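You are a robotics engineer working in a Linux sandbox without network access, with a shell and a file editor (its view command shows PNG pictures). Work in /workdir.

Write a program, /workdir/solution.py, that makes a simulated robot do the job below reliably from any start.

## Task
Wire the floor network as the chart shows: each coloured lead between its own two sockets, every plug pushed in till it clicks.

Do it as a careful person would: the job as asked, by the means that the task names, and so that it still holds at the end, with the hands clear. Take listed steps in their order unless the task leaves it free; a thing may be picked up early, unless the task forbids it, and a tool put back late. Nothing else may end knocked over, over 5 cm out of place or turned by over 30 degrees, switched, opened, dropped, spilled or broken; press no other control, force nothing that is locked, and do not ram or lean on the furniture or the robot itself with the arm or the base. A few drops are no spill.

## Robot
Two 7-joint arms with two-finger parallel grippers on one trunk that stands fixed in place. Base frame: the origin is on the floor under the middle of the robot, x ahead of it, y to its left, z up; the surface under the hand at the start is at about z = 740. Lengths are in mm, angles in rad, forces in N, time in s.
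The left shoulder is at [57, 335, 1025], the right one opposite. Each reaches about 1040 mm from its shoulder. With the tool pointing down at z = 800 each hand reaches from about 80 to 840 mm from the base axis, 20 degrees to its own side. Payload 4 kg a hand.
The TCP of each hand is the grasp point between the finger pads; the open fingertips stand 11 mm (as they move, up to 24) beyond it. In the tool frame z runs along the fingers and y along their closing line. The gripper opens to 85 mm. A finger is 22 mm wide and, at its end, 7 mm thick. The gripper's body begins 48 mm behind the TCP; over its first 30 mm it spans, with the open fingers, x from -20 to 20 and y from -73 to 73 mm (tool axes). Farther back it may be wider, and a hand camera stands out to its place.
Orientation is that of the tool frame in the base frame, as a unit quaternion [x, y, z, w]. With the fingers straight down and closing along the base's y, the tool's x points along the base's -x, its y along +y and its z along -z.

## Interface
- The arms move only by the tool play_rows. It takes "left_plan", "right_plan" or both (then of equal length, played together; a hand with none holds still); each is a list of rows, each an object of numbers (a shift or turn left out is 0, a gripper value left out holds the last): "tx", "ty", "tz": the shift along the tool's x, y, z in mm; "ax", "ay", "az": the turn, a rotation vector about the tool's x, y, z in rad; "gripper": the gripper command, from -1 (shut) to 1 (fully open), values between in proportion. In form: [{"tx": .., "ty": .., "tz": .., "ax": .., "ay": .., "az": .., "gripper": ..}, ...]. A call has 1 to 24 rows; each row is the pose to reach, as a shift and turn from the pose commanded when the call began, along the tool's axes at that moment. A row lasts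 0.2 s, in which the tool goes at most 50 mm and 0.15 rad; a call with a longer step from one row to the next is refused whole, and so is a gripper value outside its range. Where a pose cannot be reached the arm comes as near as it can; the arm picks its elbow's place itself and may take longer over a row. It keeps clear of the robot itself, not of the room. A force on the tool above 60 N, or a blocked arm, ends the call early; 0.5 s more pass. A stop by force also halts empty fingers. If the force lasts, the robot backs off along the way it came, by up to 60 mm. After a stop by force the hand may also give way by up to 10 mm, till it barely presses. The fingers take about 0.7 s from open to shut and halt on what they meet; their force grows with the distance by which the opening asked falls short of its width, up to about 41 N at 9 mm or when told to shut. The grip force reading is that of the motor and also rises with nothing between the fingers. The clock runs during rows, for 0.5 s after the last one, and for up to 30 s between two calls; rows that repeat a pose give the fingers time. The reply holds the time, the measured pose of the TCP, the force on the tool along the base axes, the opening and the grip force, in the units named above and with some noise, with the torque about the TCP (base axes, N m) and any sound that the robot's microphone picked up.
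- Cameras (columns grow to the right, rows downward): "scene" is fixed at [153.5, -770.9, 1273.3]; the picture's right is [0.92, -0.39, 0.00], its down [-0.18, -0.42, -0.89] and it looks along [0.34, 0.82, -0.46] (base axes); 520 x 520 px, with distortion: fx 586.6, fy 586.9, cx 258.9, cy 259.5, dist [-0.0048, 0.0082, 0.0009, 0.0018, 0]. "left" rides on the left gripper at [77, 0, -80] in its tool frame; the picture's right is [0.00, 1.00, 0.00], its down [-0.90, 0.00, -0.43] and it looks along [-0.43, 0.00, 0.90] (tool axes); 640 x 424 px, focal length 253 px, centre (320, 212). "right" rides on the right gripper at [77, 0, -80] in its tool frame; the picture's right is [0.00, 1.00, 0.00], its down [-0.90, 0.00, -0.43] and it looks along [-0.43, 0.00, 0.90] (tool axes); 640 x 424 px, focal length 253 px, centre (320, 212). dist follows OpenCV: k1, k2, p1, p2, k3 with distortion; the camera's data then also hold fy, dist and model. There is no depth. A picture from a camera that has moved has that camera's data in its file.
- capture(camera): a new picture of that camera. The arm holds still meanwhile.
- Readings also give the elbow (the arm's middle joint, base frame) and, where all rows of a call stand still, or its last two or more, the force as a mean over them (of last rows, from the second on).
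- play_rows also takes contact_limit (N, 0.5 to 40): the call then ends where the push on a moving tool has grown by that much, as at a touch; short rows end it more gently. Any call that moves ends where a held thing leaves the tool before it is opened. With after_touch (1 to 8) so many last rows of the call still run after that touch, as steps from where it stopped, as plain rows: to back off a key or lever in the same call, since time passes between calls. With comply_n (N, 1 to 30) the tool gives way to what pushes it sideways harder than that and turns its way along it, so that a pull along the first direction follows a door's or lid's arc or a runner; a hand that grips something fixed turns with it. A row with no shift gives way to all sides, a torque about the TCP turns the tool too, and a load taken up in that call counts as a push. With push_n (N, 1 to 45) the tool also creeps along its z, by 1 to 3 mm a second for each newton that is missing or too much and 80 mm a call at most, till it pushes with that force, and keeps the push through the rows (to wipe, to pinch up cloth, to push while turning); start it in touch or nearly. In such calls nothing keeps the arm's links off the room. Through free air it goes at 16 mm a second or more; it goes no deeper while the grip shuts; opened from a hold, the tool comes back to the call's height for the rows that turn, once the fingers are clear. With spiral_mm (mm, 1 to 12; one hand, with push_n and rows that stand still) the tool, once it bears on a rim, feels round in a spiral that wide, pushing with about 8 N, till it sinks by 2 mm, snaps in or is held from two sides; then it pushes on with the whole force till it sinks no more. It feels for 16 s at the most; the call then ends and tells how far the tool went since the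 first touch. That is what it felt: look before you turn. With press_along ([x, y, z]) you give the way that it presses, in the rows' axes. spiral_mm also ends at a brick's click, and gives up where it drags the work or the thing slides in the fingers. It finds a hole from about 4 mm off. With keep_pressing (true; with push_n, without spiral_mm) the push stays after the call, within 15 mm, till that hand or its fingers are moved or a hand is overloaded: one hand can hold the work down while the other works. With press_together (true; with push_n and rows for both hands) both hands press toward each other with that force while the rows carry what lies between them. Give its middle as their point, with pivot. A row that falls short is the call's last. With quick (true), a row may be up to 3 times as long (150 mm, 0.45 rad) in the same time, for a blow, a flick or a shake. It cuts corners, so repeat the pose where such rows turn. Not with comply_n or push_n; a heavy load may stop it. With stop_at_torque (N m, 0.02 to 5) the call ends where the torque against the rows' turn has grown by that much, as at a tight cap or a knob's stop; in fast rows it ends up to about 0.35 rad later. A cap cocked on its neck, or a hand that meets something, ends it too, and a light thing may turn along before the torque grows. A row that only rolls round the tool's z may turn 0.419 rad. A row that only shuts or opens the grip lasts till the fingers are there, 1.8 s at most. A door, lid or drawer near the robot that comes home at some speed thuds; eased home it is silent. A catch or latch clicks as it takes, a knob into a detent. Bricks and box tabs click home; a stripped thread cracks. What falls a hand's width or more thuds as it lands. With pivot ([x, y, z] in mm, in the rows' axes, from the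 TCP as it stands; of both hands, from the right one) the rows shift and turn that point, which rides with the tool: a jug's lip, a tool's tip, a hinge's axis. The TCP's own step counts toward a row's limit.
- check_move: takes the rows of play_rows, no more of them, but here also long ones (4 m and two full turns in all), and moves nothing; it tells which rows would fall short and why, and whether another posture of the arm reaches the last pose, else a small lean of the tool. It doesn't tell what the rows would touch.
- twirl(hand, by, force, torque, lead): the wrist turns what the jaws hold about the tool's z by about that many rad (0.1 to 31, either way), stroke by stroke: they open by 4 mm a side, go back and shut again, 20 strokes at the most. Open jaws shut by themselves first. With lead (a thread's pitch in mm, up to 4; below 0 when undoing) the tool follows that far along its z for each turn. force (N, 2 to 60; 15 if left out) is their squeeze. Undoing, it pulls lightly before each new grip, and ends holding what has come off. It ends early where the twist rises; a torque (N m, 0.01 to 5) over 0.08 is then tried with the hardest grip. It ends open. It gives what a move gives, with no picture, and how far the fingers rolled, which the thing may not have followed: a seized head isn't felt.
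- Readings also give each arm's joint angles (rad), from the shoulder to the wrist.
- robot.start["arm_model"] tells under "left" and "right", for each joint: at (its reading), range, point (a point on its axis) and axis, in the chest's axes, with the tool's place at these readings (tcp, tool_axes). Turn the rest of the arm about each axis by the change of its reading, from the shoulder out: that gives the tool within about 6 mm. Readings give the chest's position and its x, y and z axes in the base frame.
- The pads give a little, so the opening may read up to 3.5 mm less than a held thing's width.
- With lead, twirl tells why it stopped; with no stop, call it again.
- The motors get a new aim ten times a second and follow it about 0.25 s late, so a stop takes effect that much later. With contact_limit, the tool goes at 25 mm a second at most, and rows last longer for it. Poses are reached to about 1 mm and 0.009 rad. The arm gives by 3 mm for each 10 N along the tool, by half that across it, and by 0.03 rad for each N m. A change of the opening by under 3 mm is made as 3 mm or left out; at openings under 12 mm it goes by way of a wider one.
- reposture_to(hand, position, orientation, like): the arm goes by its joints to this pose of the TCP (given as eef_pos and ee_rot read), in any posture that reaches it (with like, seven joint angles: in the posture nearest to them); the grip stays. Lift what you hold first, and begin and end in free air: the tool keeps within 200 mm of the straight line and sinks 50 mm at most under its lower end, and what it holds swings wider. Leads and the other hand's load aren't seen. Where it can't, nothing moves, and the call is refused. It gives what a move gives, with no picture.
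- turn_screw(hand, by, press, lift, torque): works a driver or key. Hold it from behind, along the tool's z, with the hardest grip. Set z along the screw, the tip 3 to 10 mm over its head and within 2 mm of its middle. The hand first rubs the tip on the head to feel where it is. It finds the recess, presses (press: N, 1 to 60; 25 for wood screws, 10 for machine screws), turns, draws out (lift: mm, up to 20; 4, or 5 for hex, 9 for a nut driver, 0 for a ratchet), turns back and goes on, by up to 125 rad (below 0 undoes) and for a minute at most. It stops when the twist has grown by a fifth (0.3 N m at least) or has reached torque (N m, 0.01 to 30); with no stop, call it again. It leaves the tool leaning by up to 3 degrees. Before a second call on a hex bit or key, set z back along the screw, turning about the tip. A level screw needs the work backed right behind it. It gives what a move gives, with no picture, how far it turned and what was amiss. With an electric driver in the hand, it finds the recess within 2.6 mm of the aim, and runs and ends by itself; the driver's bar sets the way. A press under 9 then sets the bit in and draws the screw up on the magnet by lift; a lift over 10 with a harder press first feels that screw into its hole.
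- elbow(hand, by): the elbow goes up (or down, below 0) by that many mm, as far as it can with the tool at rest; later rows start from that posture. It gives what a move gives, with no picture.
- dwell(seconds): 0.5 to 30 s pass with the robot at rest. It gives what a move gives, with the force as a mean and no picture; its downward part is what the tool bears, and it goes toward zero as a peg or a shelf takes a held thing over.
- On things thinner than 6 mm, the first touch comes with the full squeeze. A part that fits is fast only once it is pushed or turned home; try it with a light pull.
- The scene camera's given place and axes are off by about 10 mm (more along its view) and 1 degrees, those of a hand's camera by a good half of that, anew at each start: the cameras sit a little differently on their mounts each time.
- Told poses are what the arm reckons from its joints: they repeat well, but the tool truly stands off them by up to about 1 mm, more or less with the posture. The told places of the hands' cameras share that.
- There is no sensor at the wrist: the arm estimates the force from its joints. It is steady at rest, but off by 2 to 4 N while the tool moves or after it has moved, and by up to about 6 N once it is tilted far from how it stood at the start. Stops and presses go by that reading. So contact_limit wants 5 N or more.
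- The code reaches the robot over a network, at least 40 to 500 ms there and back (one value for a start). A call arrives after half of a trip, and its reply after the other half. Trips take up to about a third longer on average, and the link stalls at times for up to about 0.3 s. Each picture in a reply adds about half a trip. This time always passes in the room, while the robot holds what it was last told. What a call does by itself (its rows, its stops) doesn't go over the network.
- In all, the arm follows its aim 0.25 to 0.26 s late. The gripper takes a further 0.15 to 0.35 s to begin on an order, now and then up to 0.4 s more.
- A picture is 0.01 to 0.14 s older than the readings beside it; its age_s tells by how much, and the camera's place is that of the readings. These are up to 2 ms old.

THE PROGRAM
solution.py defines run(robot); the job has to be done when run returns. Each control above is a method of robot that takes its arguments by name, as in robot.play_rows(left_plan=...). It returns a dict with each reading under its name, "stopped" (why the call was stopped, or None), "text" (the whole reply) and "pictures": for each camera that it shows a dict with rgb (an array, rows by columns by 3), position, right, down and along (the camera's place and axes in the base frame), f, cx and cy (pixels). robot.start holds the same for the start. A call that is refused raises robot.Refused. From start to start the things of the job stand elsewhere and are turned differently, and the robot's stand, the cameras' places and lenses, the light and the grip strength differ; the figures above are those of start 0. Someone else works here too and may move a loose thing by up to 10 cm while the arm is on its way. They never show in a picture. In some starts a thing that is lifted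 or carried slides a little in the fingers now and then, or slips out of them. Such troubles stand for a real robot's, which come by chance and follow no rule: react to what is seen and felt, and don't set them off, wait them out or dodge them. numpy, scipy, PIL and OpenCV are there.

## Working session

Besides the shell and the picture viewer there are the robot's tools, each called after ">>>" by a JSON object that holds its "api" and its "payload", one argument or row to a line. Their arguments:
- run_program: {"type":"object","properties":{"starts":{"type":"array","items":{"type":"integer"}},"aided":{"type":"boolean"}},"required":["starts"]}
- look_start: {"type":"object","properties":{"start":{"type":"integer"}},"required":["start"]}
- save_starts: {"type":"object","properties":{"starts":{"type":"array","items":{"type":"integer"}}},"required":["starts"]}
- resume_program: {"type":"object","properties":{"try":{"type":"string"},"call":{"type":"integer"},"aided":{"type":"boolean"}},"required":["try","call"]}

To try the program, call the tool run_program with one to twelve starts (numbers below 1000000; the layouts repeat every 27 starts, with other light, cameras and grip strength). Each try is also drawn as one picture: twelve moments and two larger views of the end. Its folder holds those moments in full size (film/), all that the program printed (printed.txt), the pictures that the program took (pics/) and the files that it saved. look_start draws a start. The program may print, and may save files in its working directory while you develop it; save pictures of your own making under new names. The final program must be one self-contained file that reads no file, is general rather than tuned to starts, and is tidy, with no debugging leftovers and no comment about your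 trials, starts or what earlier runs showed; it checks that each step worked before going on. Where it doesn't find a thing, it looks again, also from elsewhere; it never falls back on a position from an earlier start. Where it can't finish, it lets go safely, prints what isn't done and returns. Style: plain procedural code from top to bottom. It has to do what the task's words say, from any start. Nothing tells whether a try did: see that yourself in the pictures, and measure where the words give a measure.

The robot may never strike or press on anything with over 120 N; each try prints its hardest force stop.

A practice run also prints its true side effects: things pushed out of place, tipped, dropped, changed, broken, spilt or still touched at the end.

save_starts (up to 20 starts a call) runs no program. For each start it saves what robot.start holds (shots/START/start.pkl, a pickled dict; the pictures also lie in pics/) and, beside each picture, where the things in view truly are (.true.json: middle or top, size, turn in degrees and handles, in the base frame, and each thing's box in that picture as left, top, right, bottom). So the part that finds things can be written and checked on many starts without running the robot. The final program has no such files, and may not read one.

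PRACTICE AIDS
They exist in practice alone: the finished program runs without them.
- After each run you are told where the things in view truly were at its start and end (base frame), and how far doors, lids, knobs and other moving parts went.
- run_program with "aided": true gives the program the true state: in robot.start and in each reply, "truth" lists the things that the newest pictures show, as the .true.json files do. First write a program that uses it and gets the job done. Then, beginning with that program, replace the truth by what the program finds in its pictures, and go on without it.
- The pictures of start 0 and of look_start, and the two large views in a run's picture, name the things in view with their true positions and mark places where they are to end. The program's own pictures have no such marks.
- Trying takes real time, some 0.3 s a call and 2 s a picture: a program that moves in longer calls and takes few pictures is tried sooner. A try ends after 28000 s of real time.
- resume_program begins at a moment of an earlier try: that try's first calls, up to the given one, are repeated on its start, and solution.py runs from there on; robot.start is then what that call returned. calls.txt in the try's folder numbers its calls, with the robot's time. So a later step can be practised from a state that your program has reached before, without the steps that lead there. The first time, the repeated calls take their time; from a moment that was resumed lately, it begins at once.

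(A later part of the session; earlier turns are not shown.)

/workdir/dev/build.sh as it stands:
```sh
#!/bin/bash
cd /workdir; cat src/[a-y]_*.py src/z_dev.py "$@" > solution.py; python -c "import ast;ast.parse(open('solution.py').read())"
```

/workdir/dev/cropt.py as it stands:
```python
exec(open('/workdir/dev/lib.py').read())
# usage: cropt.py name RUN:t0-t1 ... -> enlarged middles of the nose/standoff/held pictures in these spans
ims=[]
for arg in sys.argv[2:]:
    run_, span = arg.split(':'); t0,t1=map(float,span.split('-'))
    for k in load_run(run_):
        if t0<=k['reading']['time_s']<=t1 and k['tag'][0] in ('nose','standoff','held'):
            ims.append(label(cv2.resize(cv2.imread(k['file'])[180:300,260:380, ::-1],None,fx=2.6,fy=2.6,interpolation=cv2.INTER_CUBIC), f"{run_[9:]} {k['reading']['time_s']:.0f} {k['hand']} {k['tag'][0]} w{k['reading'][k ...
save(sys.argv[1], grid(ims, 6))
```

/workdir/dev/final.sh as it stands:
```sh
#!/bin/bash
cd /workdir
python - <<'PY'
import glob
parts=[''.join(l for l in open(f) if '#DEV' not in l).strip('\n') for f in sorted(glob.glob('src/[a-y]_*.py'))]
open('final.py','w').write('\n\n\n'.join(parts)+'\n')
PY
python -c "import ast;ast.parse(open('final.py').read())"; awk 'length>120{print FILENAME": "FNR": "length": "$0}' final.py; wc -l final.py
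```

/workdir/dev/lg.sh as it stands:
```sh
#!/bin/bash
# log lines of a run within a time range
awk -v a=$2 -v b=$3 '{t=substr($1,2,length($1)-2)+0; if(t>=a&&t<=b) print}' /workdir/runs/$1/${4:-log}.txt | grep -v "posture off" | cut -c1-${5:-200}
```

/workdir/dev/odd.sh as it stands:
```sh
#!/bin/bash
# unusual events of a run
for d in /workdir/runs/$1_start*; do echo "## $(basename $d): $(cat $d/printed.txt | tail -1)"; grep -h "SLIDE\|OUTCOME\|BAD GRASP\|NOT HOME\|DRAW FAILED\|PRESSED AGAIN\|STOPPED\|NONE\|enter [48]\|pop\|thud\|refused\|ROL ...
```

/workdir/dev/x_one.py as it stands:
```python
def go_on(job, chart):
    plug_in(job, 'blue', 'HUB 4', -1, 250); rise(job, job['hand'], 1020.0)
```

>>> {"api": "resume_program", "payload": {
  "try": "034_start229",
  "call": 326
}}

```text
start 229: the program ran to its end; ended at 671 s after 52 calls; force stops 0; side effects: none; picture: runs/035_start229/film.png
truly, at the start (base frame, mm): red lead middle [458.0, 86.0, 743.0]; red plug middle [503.0, 350.0, 747.0], turned -7.0 degrees; red plug middle [382.0, -169.0, 747.0], turned 157.0 degrees; green lead middle [496.0, -30.0, 744.0]; green plug middle [563.0, 227.0, 747.0], turned -22.0 degrees; green plug middle [407.0, -276.0, 747.0], turned 143.0 degrees; yellow lead middle [429.0, -141.0, 743.0]; yellow plug middle [549.0, 96.0, 747.0], turned -20.0 degrees; yellow plug middle [306.0, -379.0, 747.0], turned 153.0 degrees; blue lead middle [638.0, 135.0, 744.0]; blue plug middle [750.0, 377.0, 747.0], turned -22.0 degrees; blue plug middle [487.0, -81.0, 752.0], turned 132.0 degrees; white lead middle [554.0, -83.0, 743.0]; white plug middle [616.0, 177.0, 747.0], turned -14.0 degrees; white plug middle [490.0, -343.0, 747.0], turned 166.0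 degrees; separator leaflet middle [790.0, -368.0, 873.0], turned 76.0 degrees
truly, at the end (base frame, mm): red lead middle [550.0, 91.0, 763.0]; red plug middle [705.0, 197.0, 782.0], turned -104.0 degrees; red plug middle [639.0, -72.0, 782.0], turned -104.0 degrees; green lead middle [543.0, 96.0, 758.0]; green plug middle [697.0, 165.0, 782.0], turned -103.0 degrees; green plug middle [654.0, -11.0, 782.0], turned -102.0 degrees; yellow lead middle [398.0, -117.0, 743.0]; yellow plug middle [509.0, 121.0, 747.0], turned -42.0 degrees; yellow plug middle [312.0, -370.0, 747.0], turned 157.0 degrees; blue lead middle [535.0, 13.0, 760.0]; blue plug middle [682.0, 103.0, 782.0], turned -103.0 degrees; blue plug middle [631.0, -103.0, 782.0], turned -104.0 degrees; white lead middle [525.0, 19.0, 759.0]; white plug middle [674.0, 72.0, 782.0], turned -104.0 degrees; white plug middle [646.0, -42.0, 782.0], turned -102.0 degrees; separator leaflet middle [790.0, -368.0, 873.0], turned 76.0 degrees
['ROOM 202', 'HUB 3', 'ROOM 203', 'HUB 1', 'ROOM 205', 'ROOM 206', 'HUB 2', 'HUB 4']
```

```bash
cd /workdir; dev/lg.sh 035_start229 0 2000 log 170 | grep -v posture | sed 's/ err None//' | head -40;  python dev/cropt.py a 035_start229:0-900; grep -n -E ' (41[3-9]|42[0-3])\.' runs/034_start217/calls.txt; dev/lg.sh 034_start217 413 424 moves 120
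```

```text
[575] scan blue [267.0, 138.0, 11.0] -61 fit 0.82 0.74
[575] === blue -1 [268.0, 139.0, 13.0] crowd 0.0 0.12 ['right', 0.5, True, 0.33, 0.25]
[596] close blue [267.0, 138.0, 11.0] -61 fit 0.9 []
[600] short by 0.53 flanked False gold 0.25
[602] grasped w 18.8 tip tilt None
[606] TURN meeting right (array([ 510., -100.,  885.]), np.float64(0.95), 0.2)
[628] TURN nose 13.7 [-1.6, -1.7, 0.7] [-0.5, 1.0, 0.8] [0.3, -0.0, 12.9]
[633] TURN contacts True
[640] TURNED 14.3 [-1.1, -0.9, 0.8] [-1.5, 1.4, 0.7] [-0.1, -0.2, 0.4]
[658] standoff w 14.3 tip tilt None
[662] enter 0 [-0.1, -8.3, 2.0] F [-11.0, -0.0, 6.0] w 14.3
[664] HEARD snap
[664] press 26 [0. 0.] [0.1, -14.0, 1.5] F [-27.0, -1.0, 11.0] w 14.3
[666] eased [-0.0, -13.9, 1.5] F [-3.0, 1.0, 4.0] w 14.3
294:294 413.3 s play_rows
295:295 415.3 s play_rows
296:296 416.3 s play_rows
297:297 417.5 s play_rows
298:298 420.8 s play_rows
299:299 420.8 s check_move
[413] play left 8 {'push_n': 3} [703.5, 150.9, 801.4] F [-3.4, 0.9, 0.8] w 14.3 q [0.0, 1.0, -0.6, 1.2, -2.3, -0.9, -1.0
[415] play left 3 {} [703.5, 150.8, 801.4] F [1.1, -0.5, -1.0] w 23.2 q [0.0, 1.0, -0.6, 1.2, -2.3, -0.9, -1.0] None Non
[416] play left 2 {} [694.7, 149.3, 845.5] F [1.3, 2.0, -0.1] w 23.2 q [0.0, 1.0, -0.7, 1.2, -2.3, -1.0, -0.9] None None
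[418] play left 3 {} [695.0, 149.4, 899.3] F [1.0, 0.5, -2.8] w 23.2 q [0.0, 0.9, -0.7, 1.1, -2.4, -1.1, -0.9] None None
[421] play left 13 {} [429.6, 589.9, 990.5] F [0.9, -0.7, -1.0] w 23.2 q [-1.5, 0.5, -1.1, 1.8, -2.7, -1.0, 0.1] None No
[424] play right 15 {} [562.6, -14.8, 928.5] F [-0.8, 0.0, -0.2] w 0.0 q [0.1, 1.0, -1.2, 1.1, 0.9, 1.5, 2.2] None None
```

View /workdir/view/a.png

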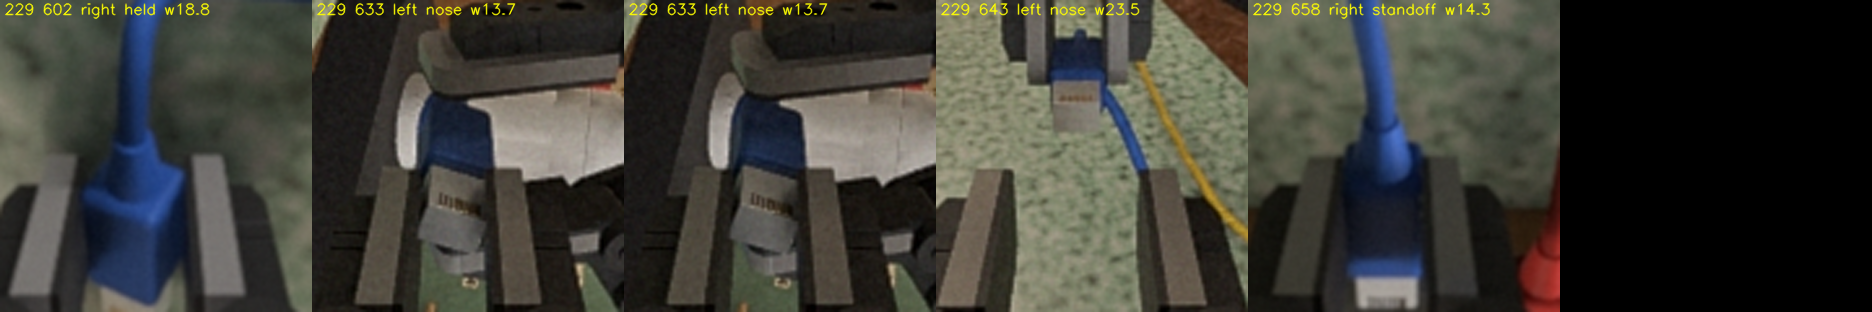

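```bash
cd /workdir; python dev/mkres3.py 034_start217:421 dev/x_one.py; grep -n "hand='" solution.py | cut -c1-50 | head; grep -o "hand='[a-z]*', mount={'l" solution.py
```

```text
1550:               hand='left', mount={}, board={
1616:    job = dict(robot=robot, now=robot.start, 
hand='right', mount={'l
```

>>> {"api": "resume_program", "payload": {
  "try": "034_start217",
  "call": 298
}}

```text
start 217: the program ran to its end; ended at 490 s after 53 calls; force stops 0; side effects: none; picture: runs/036_start217/film.png
truly, at the start (base frame, mm): red lead middle [484.0, 307.0, 743.0]; red plug middle [491.0, 574.0, 747.0], turned -1.0 degrees; red plug middle [479.0, 39.0, 747.0], turned 179.0 degrees; green lead middle [525.0, 84.0, 743.0]; green plug middle [492.0, 350.0, 747.0], turned 7.0 degrees; green plug middle [558.0, -181.0, 747.0], turned -173.0 degrees; yellow lead middle [601.0, 18.0, 743.0]; yellow plug middle [546.0, 280.0, 747.0], turned 12.0 degrees; yellow plug middle [656.0, -243.0, 747.0], turned -168.0 degrees; blue lead middle [682.0, 324.0, 743.0]; blue plug middle [661.0, 591.0, 747.0], turned 5.0 degrees; blue plug middle [703.0, 57.0, 747.0], turned -175.0 degrees; white lead middle [648.0, 178.0, 743.0]; white plug middle [624.0, 445.0, 747.0], turned 5.0 degrees; white plug middle [671.0, -88.0, 747.0], turned -175.0 degrees
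truly, at the end (base frame, mm): red lead middle [572.0, 277.0, 764.0]; red plug middle [680.0, 427.0, 782.0], turned -83.0 degrees; red plug middle [713.0, 152.0, 782.0], turned -84.0 degrees; green lead middle [561.0, 288.0, 759.0]; green plug middle [684.0, 395.0, 782.0], turned -83.0 degrees; green plug middle [705.0, 216.0, 782.0], turned -83.0 degrees; yellow lead middle [601.0, 18.0, 743.0]; yellow plug middle [558.0, 282.0, 747.0], turned 3.0 degrees; yellow plug middle [656.0, -243.0, 747.0], turned -168.0 degrees; blue lead middle [573.0, 203.0, 760.0]; blue plug middle [691.0, 332.0, 782.0], turned -84.0 degrees; blue plug middle [716.0, 121.0, 782.0], turned -83.0 degrees; white lead middle [567.0, 216.0, 761.0]; white plug middle [695.0, 300.0, 782.0], turned -83.0 degrees; white plug middle [709.0, 184.0, 782.0], turned -83.0 degrees; separator leaflet middle [959.0, -71.0, 873.0], turned 97.0 degrees
['ROOM 202', 'HUB 3', 'ROOM 203', 'HUB 1', 'ROOM 205', 'ROOM 206', 'HUB 2', 'HUB 4']
```

```bash
cd /workdir; dev/lg.sh 036_start217 0 2000 log 150 | grep -v posture | sed 's/ err None//' | head -12; dev/final.sh; dev/build.sh
```

```text
[431] scan blue [217.0, 15.0, 6.0] -59 fit 0.9 0.9
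[431] === blue -1 [217.0, 14.0, 7.0] crowd 3.48 1.42 None
[431] SLIDE ([183.0, 38.0, 28.0], [164.0, 73.0, 28.0])
[442] touched at 0.67
[456] scan blue [199.0, 47.0, 6.0] -47 fit 0.91 0.91
[456] === blue -1 [199.0, 47.0, 7.0] crowd 7.82 0.38 ['right', 0.5, False, 0.4, 0.35]
[466] close blue [199.0, 47.0, 6.0] -48 fit 0.9 [0.93, 0.9, 1.8, 0.04, -0.02]
[470] short by 0.95 flanked False gold 0.23
[472] grasped w 14.3 tip tilt None
[476] standoff w 14.3 tip tilt None
[480] enter 0 [-0.3, -9.2, -0.2] F [-9.0, -4.0, 3.0] w 14.3
[482] HEARD snap
1525 final.py
```

>>> {"api": "run_program", "payload": {
  "starts": [220,228,230,231,232,233,234,235,236,237,238,241]
}}

```text
start 220: the program ran to its end; ended at 644 s after 445 calls; force stops 0; side effects: none; picture: runs/037_start220/film.png
truly, at the start (base frame, mm): red lead middle [461.0, 251.0, 743.0]; red plug middle [481.0, 518.0, 747.0], turned -4.0 degrees; red plug middle [444.0, -16.0, 747.0], turned 179.0 degrees; green lead middle [556.0, -139.0, 743.0]; green plug middle [485.0, 118.0, 747.0], turned 9.0 degrees; green plug middle [651.0, -389.0, 747.0], turned -159.0 degrees; yellow lead middle [586.0, -59.0, 743.0]; yellow plug middle [556.0, 206.0, 747.0], turned 3.0 degrees; yellow plug middle [600.0, -323.0, 747.0], turned 170.0 degrees; blue lead middle [581.0, 138.0, 744.0]; blue plug middle [573.0, 405.0, 747.0], turned 0.0 degrees; blue plug middle [578.0, -129.0, 747.0], turned 174.0 degrees; white lead middle [678.0, -66.0, 743.0]; white plug middle [616.0, 194.0, 747.0], turned 13.0 degrees; white plug middle [740.0, -326.0, 747.0], turned -166.0 degrees; wiring chart middle [853.0, 234.0, 862.0], turned -82.0 degrees
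truly, at the end (base frame, mm): red lead middle [527.0, 148.0, 762.0]; red plug middle [631.0, 300.0, 782.0], turned -81.0 degrees; red plug middle [672.0, 26.0, 782.0], turned -82.0 degrees; green lead middle [519.0, 146.0, 759.0]; green plug middle [636.0, 268.0, 782.0], turned -82.0 degrees; green plug middle [662.0, 89.0, 782.0], turned -81.0 degrees; yellow lead middle [557.0, -135.0, 760.0]; yellow plug middle [686.0, -69.0, 782.0], turned -82.0 degrees; yellow plug middle [701.0, -177.0, 782.0], turned -82.0 degrees; blue lead middle [535.0, 78.0, 760.0]; blue plug middle [645.0, 205.0, 782.0], turned -82.0 degrees; blue plug middle [676.0, -6.0, 782.0], turned -80.0 degrees; white lead middle [527.0, 76.0, 757.0]; white plug middle [650.0, 173.0, 782.0], turned -81.0 degrees; white plug middle [667.0, 57.0, 782.0], turned -80.0 degrees; wiring chart middle [853.0, 234.0, 862.0], turned -82.0 degrees
All plugs have clicked home.

start 228: the program ran to its end; ended at 663 s after 478 calls; force stops 0; side effects: none; picture: runs/037_start228/film.png
truly, at the start (base frame, mm): red lead middle [415.0, -112.0, 743.0]; red plug middle [450.0, 153.0, 747.0], turned -7.0 degrees; red plug middle [380.0, -378.0, 747.0], turned 172.0 degrees; green lead middle [429.0, -222.0, 743.0]; green plug middle [455.0, 43.0, 747.0], turned 3.0 degrees; green plug middle [371.0, -482.0, 747.0], turned 168.0 degrees; yellow lead middle [534.0, -360.0, 744.0]; yellow plug middle [525.0, -94.0, 747.0], turned -1.0 degrees; yellow plug middle [533.0, -626.0, 747.0], turned 178.0 degrees; blue lead middle [494.0, -149.0, 743.0]; blue plug middle [511.0, 118.0, 747.0], turned 1.0 degrees; blue plug middle [438.0, -408.0, 747.0], turned 159.0 degrees; white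 lead middle [546.0, -279.0, 743.0]; white plug middle [643.0, -29.0, 747.0], turned -21.0 degrees; white plug middle [449.0, -528.0, 747.0], turned 158.0 degrees; wiring chart middle [886.0, -62.0, 862.0], turned -100.0 degrees
truly, at the end (base frame, mm): red lead middle [544.0, -74.0, 760.0]; red plug middle [694.0, 39.0, 782.0], turned -102.0 degrees; red plug middle [638.0, -231.0, 782.0], turned -102.0 degrees; green lead middle [536.0, -58.0, 760.0]; green plug middle [687.0, 8.0, 782.0], turned -102.0 degrees; green plug middle [651.0, -169.0, 782.0], turned -102.0 degrees; yellow lead middle [475.0, -344.0, 760.0]; yellow plug middle [618.0, -325.0, 782.0], turned -102.0 degrees; yellow plug middle [596.0, -432.0, 782.0], turned -101.0 degrees; blue lead middle [523.0, -138.0, 758.0]; blue plug middle [674.0, -55.0, 782.0], turned -102.0 degrees; blue plug middle [631.0, -263.0, 782.0], turned -102.0 degrees; white lead middle [526.0, -160.0, 758.0]; white plug middle [668.0, -86.0, 782.0], turned -101.0 degrees; white plug middle [644.0, -200.0, 782.0], turned -101.0 degrees; wiring chart middle [886.0, -62.0, 862.0], turned -100.0 degrees
All plugs have clicked home.

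start 230: the program ran to its end; ended at 685 s after 441 calls; force stops 0; side effects: none; picture: runs/037_start230/film.png
truly, at the start (base frame, mm): red lead middle [371.0, 18.0, 743.0]; red plug middle [394.0, 285.0, 747.0], turned -6.0 degrees; red plug middle [365.0, -249.0, 747.0], turned -176.0 degrees; green lead middle [364.0, -194.0, 743.0]; green plug middle [403.0, 71.0, 747.0], turned -8.0 degrees; green plug middle [326.0, -459.0, 747.0], turned 172.0 degrees; yellow lead middle [498.0, -360.0, 743.0]; yellow plug middle [555.0, -99.0, 747.0], turned -12.0 degrees; yellow plug middle [440.0, -621.0, 747.0], turned 168.0 degrees; blue lead middle [436.0, -114.0, 743.0]; blue plug middle [420.0, 153.0, 747.0], turned 3.0 degrees; blue plug middle [452.0, -381.0, 747.0], turned -177.0 degrees; white lead middle [546.0, -263.0, 743.0]; white plug middle [578.0, 3.0, 747.0], turned -7.0 degrees; white plug middle [515.0, -529.0, 747.0], turned 173.0 degrees; wiring chart middle [847.0, 25.0, 862.0], turned -99.0 degrees
truly, at the end (base frame, mm): red lead middle [487.0, 7.0, 762.0]; red plug middle [630.0, 125.0, 782.0], turned -98.0 degrees; red plug middle [592.0, -149.0, 782.0], turned -98.0 degrees; green lead middle [480.0, 22.0, 760.0]; green plug middle [626.0, 93.0, 782.0], turned -98.0 degrees; green plug middle [601.0, -86.0, 782.0], turned -98.0 degrees; yellow lead middle [436.0, -272.0, 760.0]; yellow plug middle [578.0, -244.0, 782.0], turned -98.0 degrees; yellow plug middle [563.0, -353.0, 782.0], turned -98.0 degrees; blue lead middle [471.0, -62.0, 760.0]; blue plug middle [617.0, 29.0, 782.0], turned -98.0 degrees; blue plug middle [587.0, -181.0, 782.0], turned -98.0 degrees; white lead middle [468.0, -66.0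, 757.0]; white plug middle [612.0, -2.0, 782.0], turned -98.0 degrees; white plug middle [596.0, -118.0, 782.0], turned -98.0 degrees; wiring chart middle [847.0, 25.0, 862.0], turned -99.0 degrees
All plugs have clicked home.

start 231: the program ran to its end; ended at 737 s after 444 calls; force stops 0; side effects: none; picture: runs/037_start231/film.png
truly, at the start (base frame, mm): red lead middle [438.0, 209.0, 743.0]; red plug middle [411.0, 475.0, 747.0], turned 6.0 degrees; red plug middle [465.0, -57.0, 747.0], turned -174.0 degrees; green lead middle [428.0, 62.0, 743.0]; green plug middle [407.0, 329.0, 747.0], turned 8.0 degrees; green plug middle [440.0, -206.0, 747.0], turned -178.0 degrees; yellow lead middle [588.0, -49.0, 743.0]; yellow plug middle [587.0, 219.0, 747.0], turned 4.0 degrees; yellow plug middle [581.0, -316.0, 747.0], turned 178.0 degrees; blue lead middle [603.0, 266.0, 743.0]; blue plug middle [612.0, 531.0, 747.0], turned -11.0 degrees; blue plug middle [614.0, -1.0, 747.0], turned 176.0 degrees; white lead middle [555.0, 85.0, 743.0]; white plug middle [515.0, 350.0, 747.0], turned 9.0 degrees; white plug middle [596.0, -179.0, 747.0], turned -171.0 degrees
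truly, at the end (base frame, mm): red lead middle [491.0, 236.0, 761.0]; red plug middle [607.0, 377.0, 782.0], turned -86.0 degrees; red plug middle [625.0, 101.0, 782.0], turned -87.0 degrees; green lead middle [480.0, 250.0, 762.0]; green plug middle [609.0, 345.0, 782.0], turned -87.0 degrees; green plug middle [621.0, 165.0, 782.0], turned -86.0 degrees; yellow lead middle [497.0, -50.0, 760.0]; yellow plug middle [631.0, 5.0, 782.0], turned -87.0 degrees; yellow plug middle [638.0, -104.0, 782.0], turned -86.0 degrees; blue lead middle [571.0, 162.0, 756.0]; blue plug middle [613.0, 282.0, 782.0], turned -87.0 degrees; blue plug middle [627.0, 69.0, 782.0], turned -86.0 degrees; white lead middle [483.0, 177.0, 758.0]; white plug middle [615.0, 249.0, 782.0], turned -86.0 degrees; white plug middle [623.0, 133.0, 782.0], turned -86.0 degrees; wiring chart middle [831.0, 287.0, 862.0], turned -88.0 degrees
All plugs have clicked home.

start 232: the program ran to its end; ended at 839 s after 447 calls; force stops 0; side effects: none; picture: runs/037_start232/film.png
truly, at the start (base frame, mm): red lead middle [380.0, -47.0, 743.0]; red plug middle [409.0, 219.0, 747.0], turned -6.0 degrees; red plug middle [348.0, -313.0, 747.0], turned 173.0 degrees; green lead middle [341.0, -204.0, 743.0]; green plug middle [378.0, 61.0, 747.0], turned -8.0 degrees; green plug middle [304.0, -469.0, 747.0], turned 172.0 degrees; yellow lead middle [413.0, -265.0, 744.0]; yellow plug middle [439.0, 0.0, 747.0], turned -1.0 degrees; yellow plug middle [387.0, -532.0, 747.0], turned 173.0 degrees; blue lead middle [433.0, -63.0, 744.0]; blue plug middle [462.0, 203.0, 747.0], turned -5.0 degrees; blue plug middle [379.0, -323.0, 747.0], turned 158.0 degrees; white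 lead middle [489.0, -103.0, 743.0]; white plug middle [540.0, 159.0, 747.0], turned -11.0 degrees; white plug middle [438.0, -366.0, 747.0], turned 169.0 degrees; separator leaflet middle [728.0, -434.0, 873.0], turned 83.0 degrees
truly, at the end (base frame, mm): red lead middle [437.0, -4.0, 760.0]; red plug middle [578.0, 117.0, 782.0], turned -97.0 degrees; red plug middle [543.0, -157.0, 782.0], turned -97.0 degrees; green lead middle [429.0, 9.0, 760.0]; green plug middle [574.0, 86.0, 782.0], turned -98.0 degrees; green plug middle [551.0, -94.0, 782.0], turned -97.0 degrees; yellow lead middle [390.0, -282.0, 759.0]; yellow plug middle [531.0, -252.0, 782.0], turned -98.0 degrees; yellow plug middle [518.0, -361.0, 782.0], turned -97.0 degrees; blue lead middle [423.0, -70.0, 758.0]; blue plug middle [566.0, 22.0, 782.0], turned -97.0 degrees; blue plug middle [539.0, -189.0, 782.0], turned -96.0 degrees; white lead middle [420.0, -85.0, 759.0]; white plug middle [561.0, -10.0, 782.0], turned -96.0 degrees; white plug middle [547.0, -126.0, 782.0], turned -96.0 degrees; wiring chart middle [786.0, 18.0, 862.0], turned -100.0 degrees
All plugs have clicked home.

start 233: the program ran to its end; ended at 736 s after 445 calls; force stops 0; side effects: none; picture: runs/037_start233/film.png
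truly, at the start (base frame, mm): red lead middle [408.0, 240.0, 743.0]; red plug middle [371.0, 505.0, 747.0], turned 8.0 degrees; red plug middle [445.0, -24.0, 747.0], turned -172.0 degrees; green lead middle [455.0, 64.0, 743.0]; green plug middle [418.0, 329.0, 747.0], turned 8.0 degrees; green plug middle [493.0, -201.0, 747.0], turned -172.0 degrees; yellow lead middle [614.0, -64.0, 743.0]; yellow plug middle [510.0, 182.0, 747.0], turned 23.0 degrees; yellow plug middle [719.0, -310.0, 747.0], turned -157.0 degrees; blue lead middle [565.0, 243.0, 743.0]; blue plug middle [455.0, 487.0, 747.0], turned 24.0 degrees; blue plug middle [676.0, 0.0, 747.0], turned -156.0 degrees; white lead middle [584.0, 109.0, 743.0]; white plug middle [470.0, 351.0, 747.0], turned 25.0 degrees; white plug middle [699.0, -133.0, 747.0], turned -155.0 degrees; wiring chart middle [836.0, 412.0, 862.0], turned -72.0 degrees
truly, at the end (base frame, mm): red lead middle [516.0, 242.0, 763.0]; red plug middle [604.0, 403.0, 782.0], turned -76.0 degrees; red plug middle [672.0, 135.0, 782.0], turned -76.0 degrees; green lead middle [505.0, 248.0, 758.0]; green plug middle [612.0, 372.0, 782.0], turned -76.0 degrees; green plug middle [657.0, 197.0, 782.0], turned -75.0 degrees; yellow lead middle [575.0, -37.0, 759.0]; yellow plug middle [696.0, 42.0, 782.0], turned -76.0 degrees; yellow plug middle [723.0, -64.0, 782.0], turned -76.0 degrees; blue lead middle [529.0, 170.0, 758.0]; blue plug middle [628.0, 310.0, 782.0], turned -76.0 degrees; blue plug middle [680.0, 104.0, 782.0], turned -76.0 degrees; white lead middle [527.0, 164.0, 760.0]; white plug middle [636.0, 279.0, 782.0], turned -76.0 degrees; white plug middle [664.0, 166.0, 782.0], turned -76.0 degrees; wiring chart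 middle [836.0, 412.0, 862.0], turned -72.0 degrees
All plugs have clicked home.

start 234: the program ran to its end; ended at 684 s after 429 calls; force stops 0; side effects: none; picture: runs/037_start234/film.png
truly, at the start (base frame, mm): red lead middle [334.0, 219.0, 743.0]; red plug middle [300.0, 484.0, 747.0], turned 7.0 degrees; red plug middle [368.0, -46.0, 747.0], turned -173.0 degrees; green lead middle [488.0, 48.0, 744.0]; green plug middle [363.0, 284.0, 747.0], turned 33.0 degrees; green plug middle [601.0, -195.0, 747.0], turned -154.0 degrees; yellow lead middle [442.0, 106.0, 743.0]; yellow plug middle [352.0, 356.0, 747.0], turned 20.0 degrees; yellow plug middle [525.0, -146.0, 747.0], turned -165.0 degrees; blue lead middle [451.0, 90.0, 744.0]; blue plug middle [413.0, 347.0, 747.0], turned 25.0 degrees; blue plug middle [459.0, -174.0, 747.0], turned -169.0 degrees; white lead middle [540.0, 175.0, 743.0]; white plug middle [469.0, 433.0, 747.0], turned 15.0 degrees; white plug middle [611.0, -83.0, 747.0], turned -165.0 degrees; wiring chart middle [763.0, 433.0, 862.0], turned -71.0 degrees
truly, at the end (base frame, mm): red lead middle [442.0, 282.0, 763.0]; red plug middle [538.0, 438.0, 782.0], turned -79.0 degrees; red plug middle [592.0, 167.0, 782.0], turned -79.0 degrees; green lead middle [437.0, 274.0, 760.0]; green plug middle [544.0, 407.0, 782.0], turned -78.0 degrees; green plug middle [579.0, 229.0, 782.0], turned -78.0 degrees; yellow lead middle [485.0, 1.0, 760.0]; yellow plug middle [611.0, 72.0, 782.0], turned -79.0 degrees; yellow plug middle [632.0, -34.0, 782.0], turned -79.0 degrees; blue lead middle [447.0, 213.0, 762.0]; blue plug middle [557.0, 344.0, 782.0], turned -79.0 degrees; blue plug middle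 [598.0, 135.0, 782.0], turned -79.0 degrees; white lead middle [453.0, 198.0, 759.0]; white plug middle [563.0, 313.0, 782.0], turned -79.0 degrees; white plug middle [586.0, 198.0, 782.0], turned -78.0 degrees; wiring chart middle [763.0, 433.0, 862.0], turned -71.0 degrees
All plugs have clicked home.

start 235: the program ran to its end; ended at 761 s after 468 calls; force stops 0; side effects: none; picture: runs/037_start235/film.png
truly, at the start (base frame, mm): red lead middle [439.0, 309.0, 743.0]; red plug middle [415.0, 576.0, 747.0], turned 5.0 degrees; red plug middle [463.0, 43.0, 747.0], turned -175.0 degrees; green lead middle [509.0, 180.0, 743.0]; green plug middle [445.0, 440.0, 747.0], turned 14.0 degrees; green plug middle [572.0, -80.0, 747.0], turned -166.0 degrees; yellow lead middle [722.0, 3.0, 743.0]; yellow plug middle [669.0, 263.0, 747.0], turned 15.0 degrees; yellow plug middle [722.0, -261.0, 747.0], turned 173.0 degrees; blue lead middle [557.0, 212.0, 743.0]; blue plug middle [494.0, 472.0, 747.0], turned 14.0 degrees; blue plug middle [619.0, -48.0, 747.0], turned -166.0 degrees; white lead middle [662.0, 171.0, 743.0]; white plug middle [642.0, 436.0, 747.0], turned 4.0 degrees; white plug middle [692.0, -93.0, 747.0], turned -176.0 degrees
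truly, at the end (base frame, mm): red lead middle [550.0, 337.0, 763.0]; red plug middle [650.0, 492.0, 782.0], turned -80.0 degrees; red plug middle [697.0, 219.0, 782.0], turned -81.0 degrees; green lead middle [540.0, 343.0, 759.0]; green plug middle [656.0, 461.0, 782.0], turned -80.0 degrees; green plug middle [686.0, 282.0, 782.0], turned -80.0 degrees; yellow lead middle [587.0, 57.0, 760.0]; yellow plug middle [713.0, 124.0, 782.0], turned -80.0 degrees; yellow plug middle [732.0, 17.0, 782.0], turned -80.0 degrees; blue lead middle [555.0, 264.0, 762.0]; blue plug middle [666.0, 397.0, 782.0], turned -80.0 degrees; blue plug middle [703.0, 187.0, 782.0], turned -80.0 degrees; white lead middle [550.0, 272.0, 758.0]; white plug middle [672.0, 366.0, 782.0], turned -80.0 degrees; white plug middle [692.0, 250.0, 782.0], turned -80.0 degrees; wiring chart middle [889.0, 460.0, 862.0], turned -75.0 degrees
All plugs have clicked home.

start 236: the program ran to its end; ended at 916 s after 606 calls; force stops 0; side effects: none; picture: runs/037_start236/film.png
truly, at the start (base frame, mm): red lead middle [372.0, 129.0, 743.0]; red plug middle [380.0, 396.0, 747.0], turned -2.0 degrees; red plug middle [363.0, -139.0, 747.0], turned 178.0 degrees; green lead middle [523.0, -142.0, 743.0]; green plug middle [592.0, 115.0, 747.0], turned -10.0 degrees; green plug middle [465.0, -401.0, 747.0], turned 176.0 degrees; yellow lead middle [516.0, -142.0, 744.0]; yellow plug middle [483.0, 123.0, 747.0], turned 7.0 degrees; yellow plug middle [551.0, -407.0, 747.0], turned -172.0 degrees; blue lead middle [539.0, 124.0, 744.0]; blue plug middle [587.0, 387.0, 747.0], turned -6.0 degrees; blue plug middle [453.0, -126.0, 747.0], turned 150.0 degrees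; white lead middle [556.0, -28.0, 745.0]; white plug middle [548.0, 230.0, 747.0], turned -16.0 degrees; white plug middle [585.0, -289.0, 747.0], turned 174.0 degrees
truly, at the end (base frame, mm): red lead middle [500.0, 177.0, 760.0]; red plug middle [630.0, 310.0, 782.0], turned -92.0 degrees; red plug middle [620.0, 33.0, 782.0], turned -92.0 degrees; green lead middle [514.0, 133.0, 762.0]; green plug middle [628.0, 277.0, 782.0], turned -90.0 degrees; green plug middle [622.0, 96.0, 782.0], turned -91.0 degrees; yellow lead middle [476.0, -111.0, 761.0]; yellow plug middle [616.0, -63.0, 782.0], turned -92.0 degrees; yellow plug middle [612.0, -172.0, 782.0], turned -92.0 degrees; blue lead middle [499.0, 82.0, 758.0]; blue plug middle [626.0, 214.0, 782.0], turned -91.0 degrees; blue plug middle [618.0, 1.0, 782.0], turned -92.0 degrees; white lead middle [510.0, 67.0, 758.0]; white plug middle [625.0, 181.0, 782.0], turned -92.0 degrees; white plug middle [621.0, 65.0, 782.0], turned -91.0 degrees; wiring chart middle [835.0, 215.0, 862.0], turned -92.0 degrees
All plugs have clicked home.

start 237: the program ran to its end; ended at 630 s after 436 calls; force stops 0; side effects: none; picture: runs/037_start237/film.png
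truly, at the start (base frame, mm): red lead middle [474.0, 313.0, 743.0]; red plug middle [508.0, 579.0, 747.0], turned -7.0 degrees; red plug middle [419.0, 52.0, 747.0], turned 159.0 degrees; green lead middle [438.0, 44.0, 743.0]; green plug middle [431.0, 311.0, 747.0], turned 2.0 degrees; green plug middle [446.0, -224.0, 747.0], turned -178.0 degrees; yellow lead middle [547.0, -67.0, 743.0]; yellow plug middle [514.0, 198.0, 747.0], turned 7.0 degrees; yellow plug middle [581.0, -332.0, 747.0], turned -173.0 degrees; blue lead middle [626.0, 297.0, 743.0]; blue plug middle [608.0, 563.0, 747.0], turned 4.0 degrees; blue plug middle [645.0, 30.0, 747.0], turned -176.0 degrees; white lead middle [604.0, 20.0, 743.0]; white plug middle [595.0, 287.0, 747.0], turned 2.0 degrees; white plug middle [613.0, -247.0, 747.0], turned -178.0 degrees
truly, at the end (base frame, mm): red lead middle [525.0, 246.0, 762.0]; red plug middle [634.0, 396.0, 782.0], turned -84.0 degrees; red plug middle [664.0, 121.0, 782.0], turned -84.0 degrees; green lead middle [515.0, 255.0, 760.0]; green plug middle [637.0, 364.0, 782.0], turned -84.0 degrees; green plug middle [657.0, 184.0, 782.0], turned -83.0 degrees; yellow lead middle [544.0, -36.0, 760.0]; yellow plug middle [675.0, 25.0, 782.0], turned -84.0 degrees; yellow plug middle [687.0, -83.0, 782.0], turned -84.0 degrees; blue lead middle [527.0, 176.0, 758.0]; blue plug middle [643.0, 300.0, 782.0], turned -83.0 degrees; blue plug middle [668.0, 89.0, 782.0], turned -84.0 degrees; white lead middle [523.0, 173.0, 760.0]; white plug middle [648.0, 269.0, 782.0], turned -84.0 degrees; white plug middle [661.0, 152.0, 782.0], turned -83.0 degrees; wiring chart middle [877.0, 360.0, 862.0], turned -88.0 degrees
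All plugs have clicked home.

start 238: the program ran to its end; ended at 706 s after 446 calls; force stops 0; side effects: none; picture: runs/037_start238/film.png
truly, at the start (base frame, mm): red lead middle [362.0, 142.0, 743.0]; red plug middle [377.0, 409.0, 747.0], turned -3.0 degrees; red plug middle [347.0, -125.0, 747.0], turned 177.0 degrees; green lead middle [413.0, -48.0, 743.0]; green plug middle [482.0, 210.0, 747.0], turned -15.0 degrees; green plug middle [343.0, -306.0, 747.0], turned 165.0 degrees; yellow lead middle [498.0, -169.0, 743.0]; yellow plug middle [577.0, 86.0, 747.0], turned -13.0 degrees; yellow plug middle [425.0, -426.0, 747.0], turned 164.0 degrees; blue lead middle [561.0, 113.0, 743.0]; blue plug middle [542.0, 380.0, 747.0], turned 4.0 degrees; blue plug middle [580.0, -154.0, 747.0], turned -176.0 degrees; white lead middle [532.0, -42.0, 744.0]; white plug middle [524.0, 223.0, 747.0], turned -6.0 degrees; white plug middle [512.0, -304.0, 747.0], turned 162.0 degrees; separator leaflet middle [806.0, -311.0, 873.0], turned 86.0 degrees
truly, at the end (base frame, mm): red lead middle [489.0, 102.0, 764.0]; red plug middle [622.0, 229.0, 782.0], turned -94.0 degrees; red plug middle [605.0, -47.0, 782.0], turned -94.0 degrees; green lead middle [480.0, 112.0, 759.0]; green plug middle [620.0, 197.0, 782.0], turned -94.0 degrees; green plug middle [609.0, 17.0, 782.0], turned -94.0 degrees; yellow lead middle [459.0, -182.0, 760.0]; yellow plug middle [599.0, -143.0, 782.0], turned -94.0 degrees; yellow plug middle [592.0, -252.0, 782.0], turned -94.0 degrees; blue lead middle [505.0, -8.0, 759.0]; blue plug middle [616.0, 133.0, 782.0], turned -93.0 degrees; blue plug middle [603.0, -79.0, 782.0], turned -93.0 degrees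; white lead middle [473.0, 45.0, 759.0]; white plug middle [614.0, 102.0, 782.0], turned -94.0 degrees; white plug middle [607.0, -15.0, 782.0], turned -93.0 degrees; wiring chart middle [844.0, 152.0, 862.0], turned -90.0 degrees
All plugs have clicked home.

start 241: the program ran to its end; ended at 628 s after 442 calls; force stops 0; side effects: none; picture: runs/037_start241/film.png
truly, at the start (base frame, mm): red lead middle [332.0, 147.0, 743.0]; red plug middle [317.0, 414.0, 747.0], turned 3.0 degrees; red plug middle [348.0, -120.0, 747.0], turned -176.0 degrees; green lead middle [398.0, -99.0, 743.0]; green plug middle [370.0, 165.0, 747.0], turned -4.0 degrees; green plug middle [458.0, -360.0, 747.0], turned -166.0 degrees; yellow lead middle [489.0, -65.0, 748.0]; yellow plug middle [395.0, 183.0, 747.0], turned -50.0 degrees; yellow plug middle [623.0, -295.0, 747.0], turned -91.0 degrees; blue lead middle [516.0, -10.0, 743.0]; blue plug middle [501.0, 257.0, 747.0], turned 2.0 degrees; blue plug middle [525.0, -277.0, 747.0], turned -177.0 degrees; white lead middle [498.0, -57.0, 744.0]; white plug middle [461.0, 199.0, 747.0], turned -11.0 degrees; white plug middle [567.0, -311.0, 747.0], turned -173.0 degrees; wiring chart middle [728.0, 298.0, 862.0], turned -77.0 degrees
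truly, at the end (base frame, mm): red lead middle [416.0, 154.0, 764.0]; red plug middle [510.0, 311.0, 782.0], turned -77.0 degrees; red plug middle [569.0, 41.0, 782.0], turned -78.0 degrees; green lead middle [408.0, 152.0, 759.0]; green plug middle [517.0, 280.0, 782.0], turned -78.0 degrees; green plug middle [556.0, 103.0, 782.0], turned -77.0 degrees; yellow lead middle [466.0, -128.0, 760.0]; yellow plug middle [590.0, -53.0, 782.0], turned -78.0 degrees; yellow plug middle [613.0, -160.0, 782.0], turned -77.0 degrees; blue lead middle [427.0, 77.0, 759.0]; blue plug middle [530.0, 217.0, 782.0], turned -77.0 degrees; blue plug middle [576.0, 9.0, 782.0], turned -77.0 degrees; white lead middle [432.0, 67.0, 760.0]; white plug middle [537.0, 186.0, 782.0], turned -77.0 degrees; white plug middle [562.0, 72.0, 782.0], turned -77.0 degrees; wiring chart middle [728.0, 298.0, 862.0], turned -77.0 degrees
All plugs have clicked home.
```

```bash
cd /workdir; dev/odd.sh 037 130 | sed 's/ err None//' | head -70
```

```text
## 037_start220: All plugs have clicked home.
[43] SLIDE ([-101.0, 37.0, 28.0], [-208.0, 112.0, 28.0])|[292] enter 4 [0.6, -7.6, -3.4] F [4.0, -1.0, 1.0] w 14.4|[326] SLIDE ([271.0, 32.0, 28.0], [229.0, 82.0, 28.0])|
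## 037_start228: All plugs have clicked home.
[54] SLIDE ([-127.0, 55.0, 28.0], [-152.0, 86.0, 28.0])|[166] SLIDE ([-160.0, 236.0, 28.0], [-132.0, 208.0, 28.0])|[279] SLIDE ([177.0, 206.0, 28.0], [179.0, 166.0, 28.0])|[591] SLIDE ([530.0, 76.0, 28.0], [504.0, 106.0, 28.0])|
## 037_start230: All plugs have clicked home.
[52] SLIDE ([-76.0, 45.0, 28.0], [-94.0, 81.0, 28.0])|[338] SLIDE ([292.0, 51.0, 28.0], [262.0, 78.0, 28.0])|
## 037_start231: All plugs have clicked home.
[388] SLIDE ([129.0, 22.0, 28.0], [114.0, 86.0, 28.0])|[457] TURN meeting left (array([510.,  50., 885.]), np.float64(-1.2), 0.2)|[514] enter 4 [-1.4, -8.5, 2.0] F [1.0, -1.0, -0.0] w 14.4|
## 037_start232: All plugs have clicked home.
[71] SLIDE ([-241.0, 57.0, 28.0], [-263.0, 91.0, 28.0])|[335] SLIDE ([137.0, 208.0, 28.0], [83.0, 245.0, 28.0])|[427] enter 4 [-0.4, -8.4, -2.2] F [-1.0, -1.0, -2.0] w 14.4|
## 037_start233: All plugs have clicked home.
[325] SLIDE ([267.0, 60.0, 28.0], [238.0, 87.0, 28.0])|[455] SLIDE ([196.0, 40.0, 28.0], [196.0, 80.0, 28.0])|[527] enter 4 [0.4, -4.2, 0.1] F [-9.0, 2.0, 1.0] w 14.4|[704] enter 4 [-0.6, -4.4, -0.4] F [-13.0, -2.0, 13.0] w 14.4|
## 037_start234: All plugs have clicked home.
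[310] SLIDE ([256.0, 53.0, 28.0], [220.0, 71.0, 28.0])|
## 037_start235: All plugs have clicked home.
[77] SLIDE ([-149.0, 32.0, 28.0], [-187.0, 84.0, 28.0])|[145] enter 4 [2.4, -9.7, -0.4] F [-1.0, 0.0, -2.0] w 14.3|[214] SLIDE ([-187.0, 219.0, 28.0], [-189.0, 179.0, 28.0])|[674] SLIDE ([530.0, 73.0, 28.0], [504.0, 104.0, 28.0])|
## 037_start236: All plugs have clicked home.
[91] SLIDE ([-281.0, 61.0, 28.0], [-264.0, 97.0, 28.0])|[175] SLIDE ([-7.0, 49.0, 28.0], [6.0, 87.0, 28.0])|[316] BAD GRASP 15.7|[331] SLIDE ([212.0, 114.0, 28.0], [207.0, 49.0, 28.0])|[355] SLIDE ([148.0, 65.0, 28.0], [133.0, 102.0, 28.0])|[421] enter 4 [-0.7, -5.8, 9.9] F [-2.0, -3.0, -2.0] w 14.8|[426] NOT HOME|[430] NOT HOME at all False|[451] SLIDE ([2.0, 54.0, 28.0], [61.0, 82.0, 28.0])|[657] SLIDE ([135.0, 22.0, 28.0], [168.0, 111.0, 28.0])|[792] TURN meeting right (array([510.,   0., 885.]), np.float64(1.2), 0.2)|
## 037_start237: All plugs have clicked home.
[263] enter 4 [1.1, -8.6, -0.1] F [-1.0, -1.0, -0.0] w 14.4|[375] SLIDE ([181.0, 41.0, 28.0], [159.0, 75.0, 28.0])|[549] SLIDE ([528.0, 77.0, 28.0], [504.0, 109.0, 28.0])|
## 037_start238: All plugs have clicked home.
[394] SLIDE ([130.0, 20.0, 28.0], [119.0, 84.0, 28.0])|[451] TURN meeting right (array([430.,   0., 885.]), np.float64(0.95), 0.2)|[634] enter 4 [0.1, -6.3, 0.8] F [-0.0, 1.0, -1.0] w 14.4|
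## 037_start241: All plugs have clicked home.
[89] SLIDE ([-154.0, 39.0, 28.0], [-161.0, 79.0, 28.0])|[159] SLIDE ([-93.0, 192.0, 28.0], [-54.0, 203.0, 28.0])|
```

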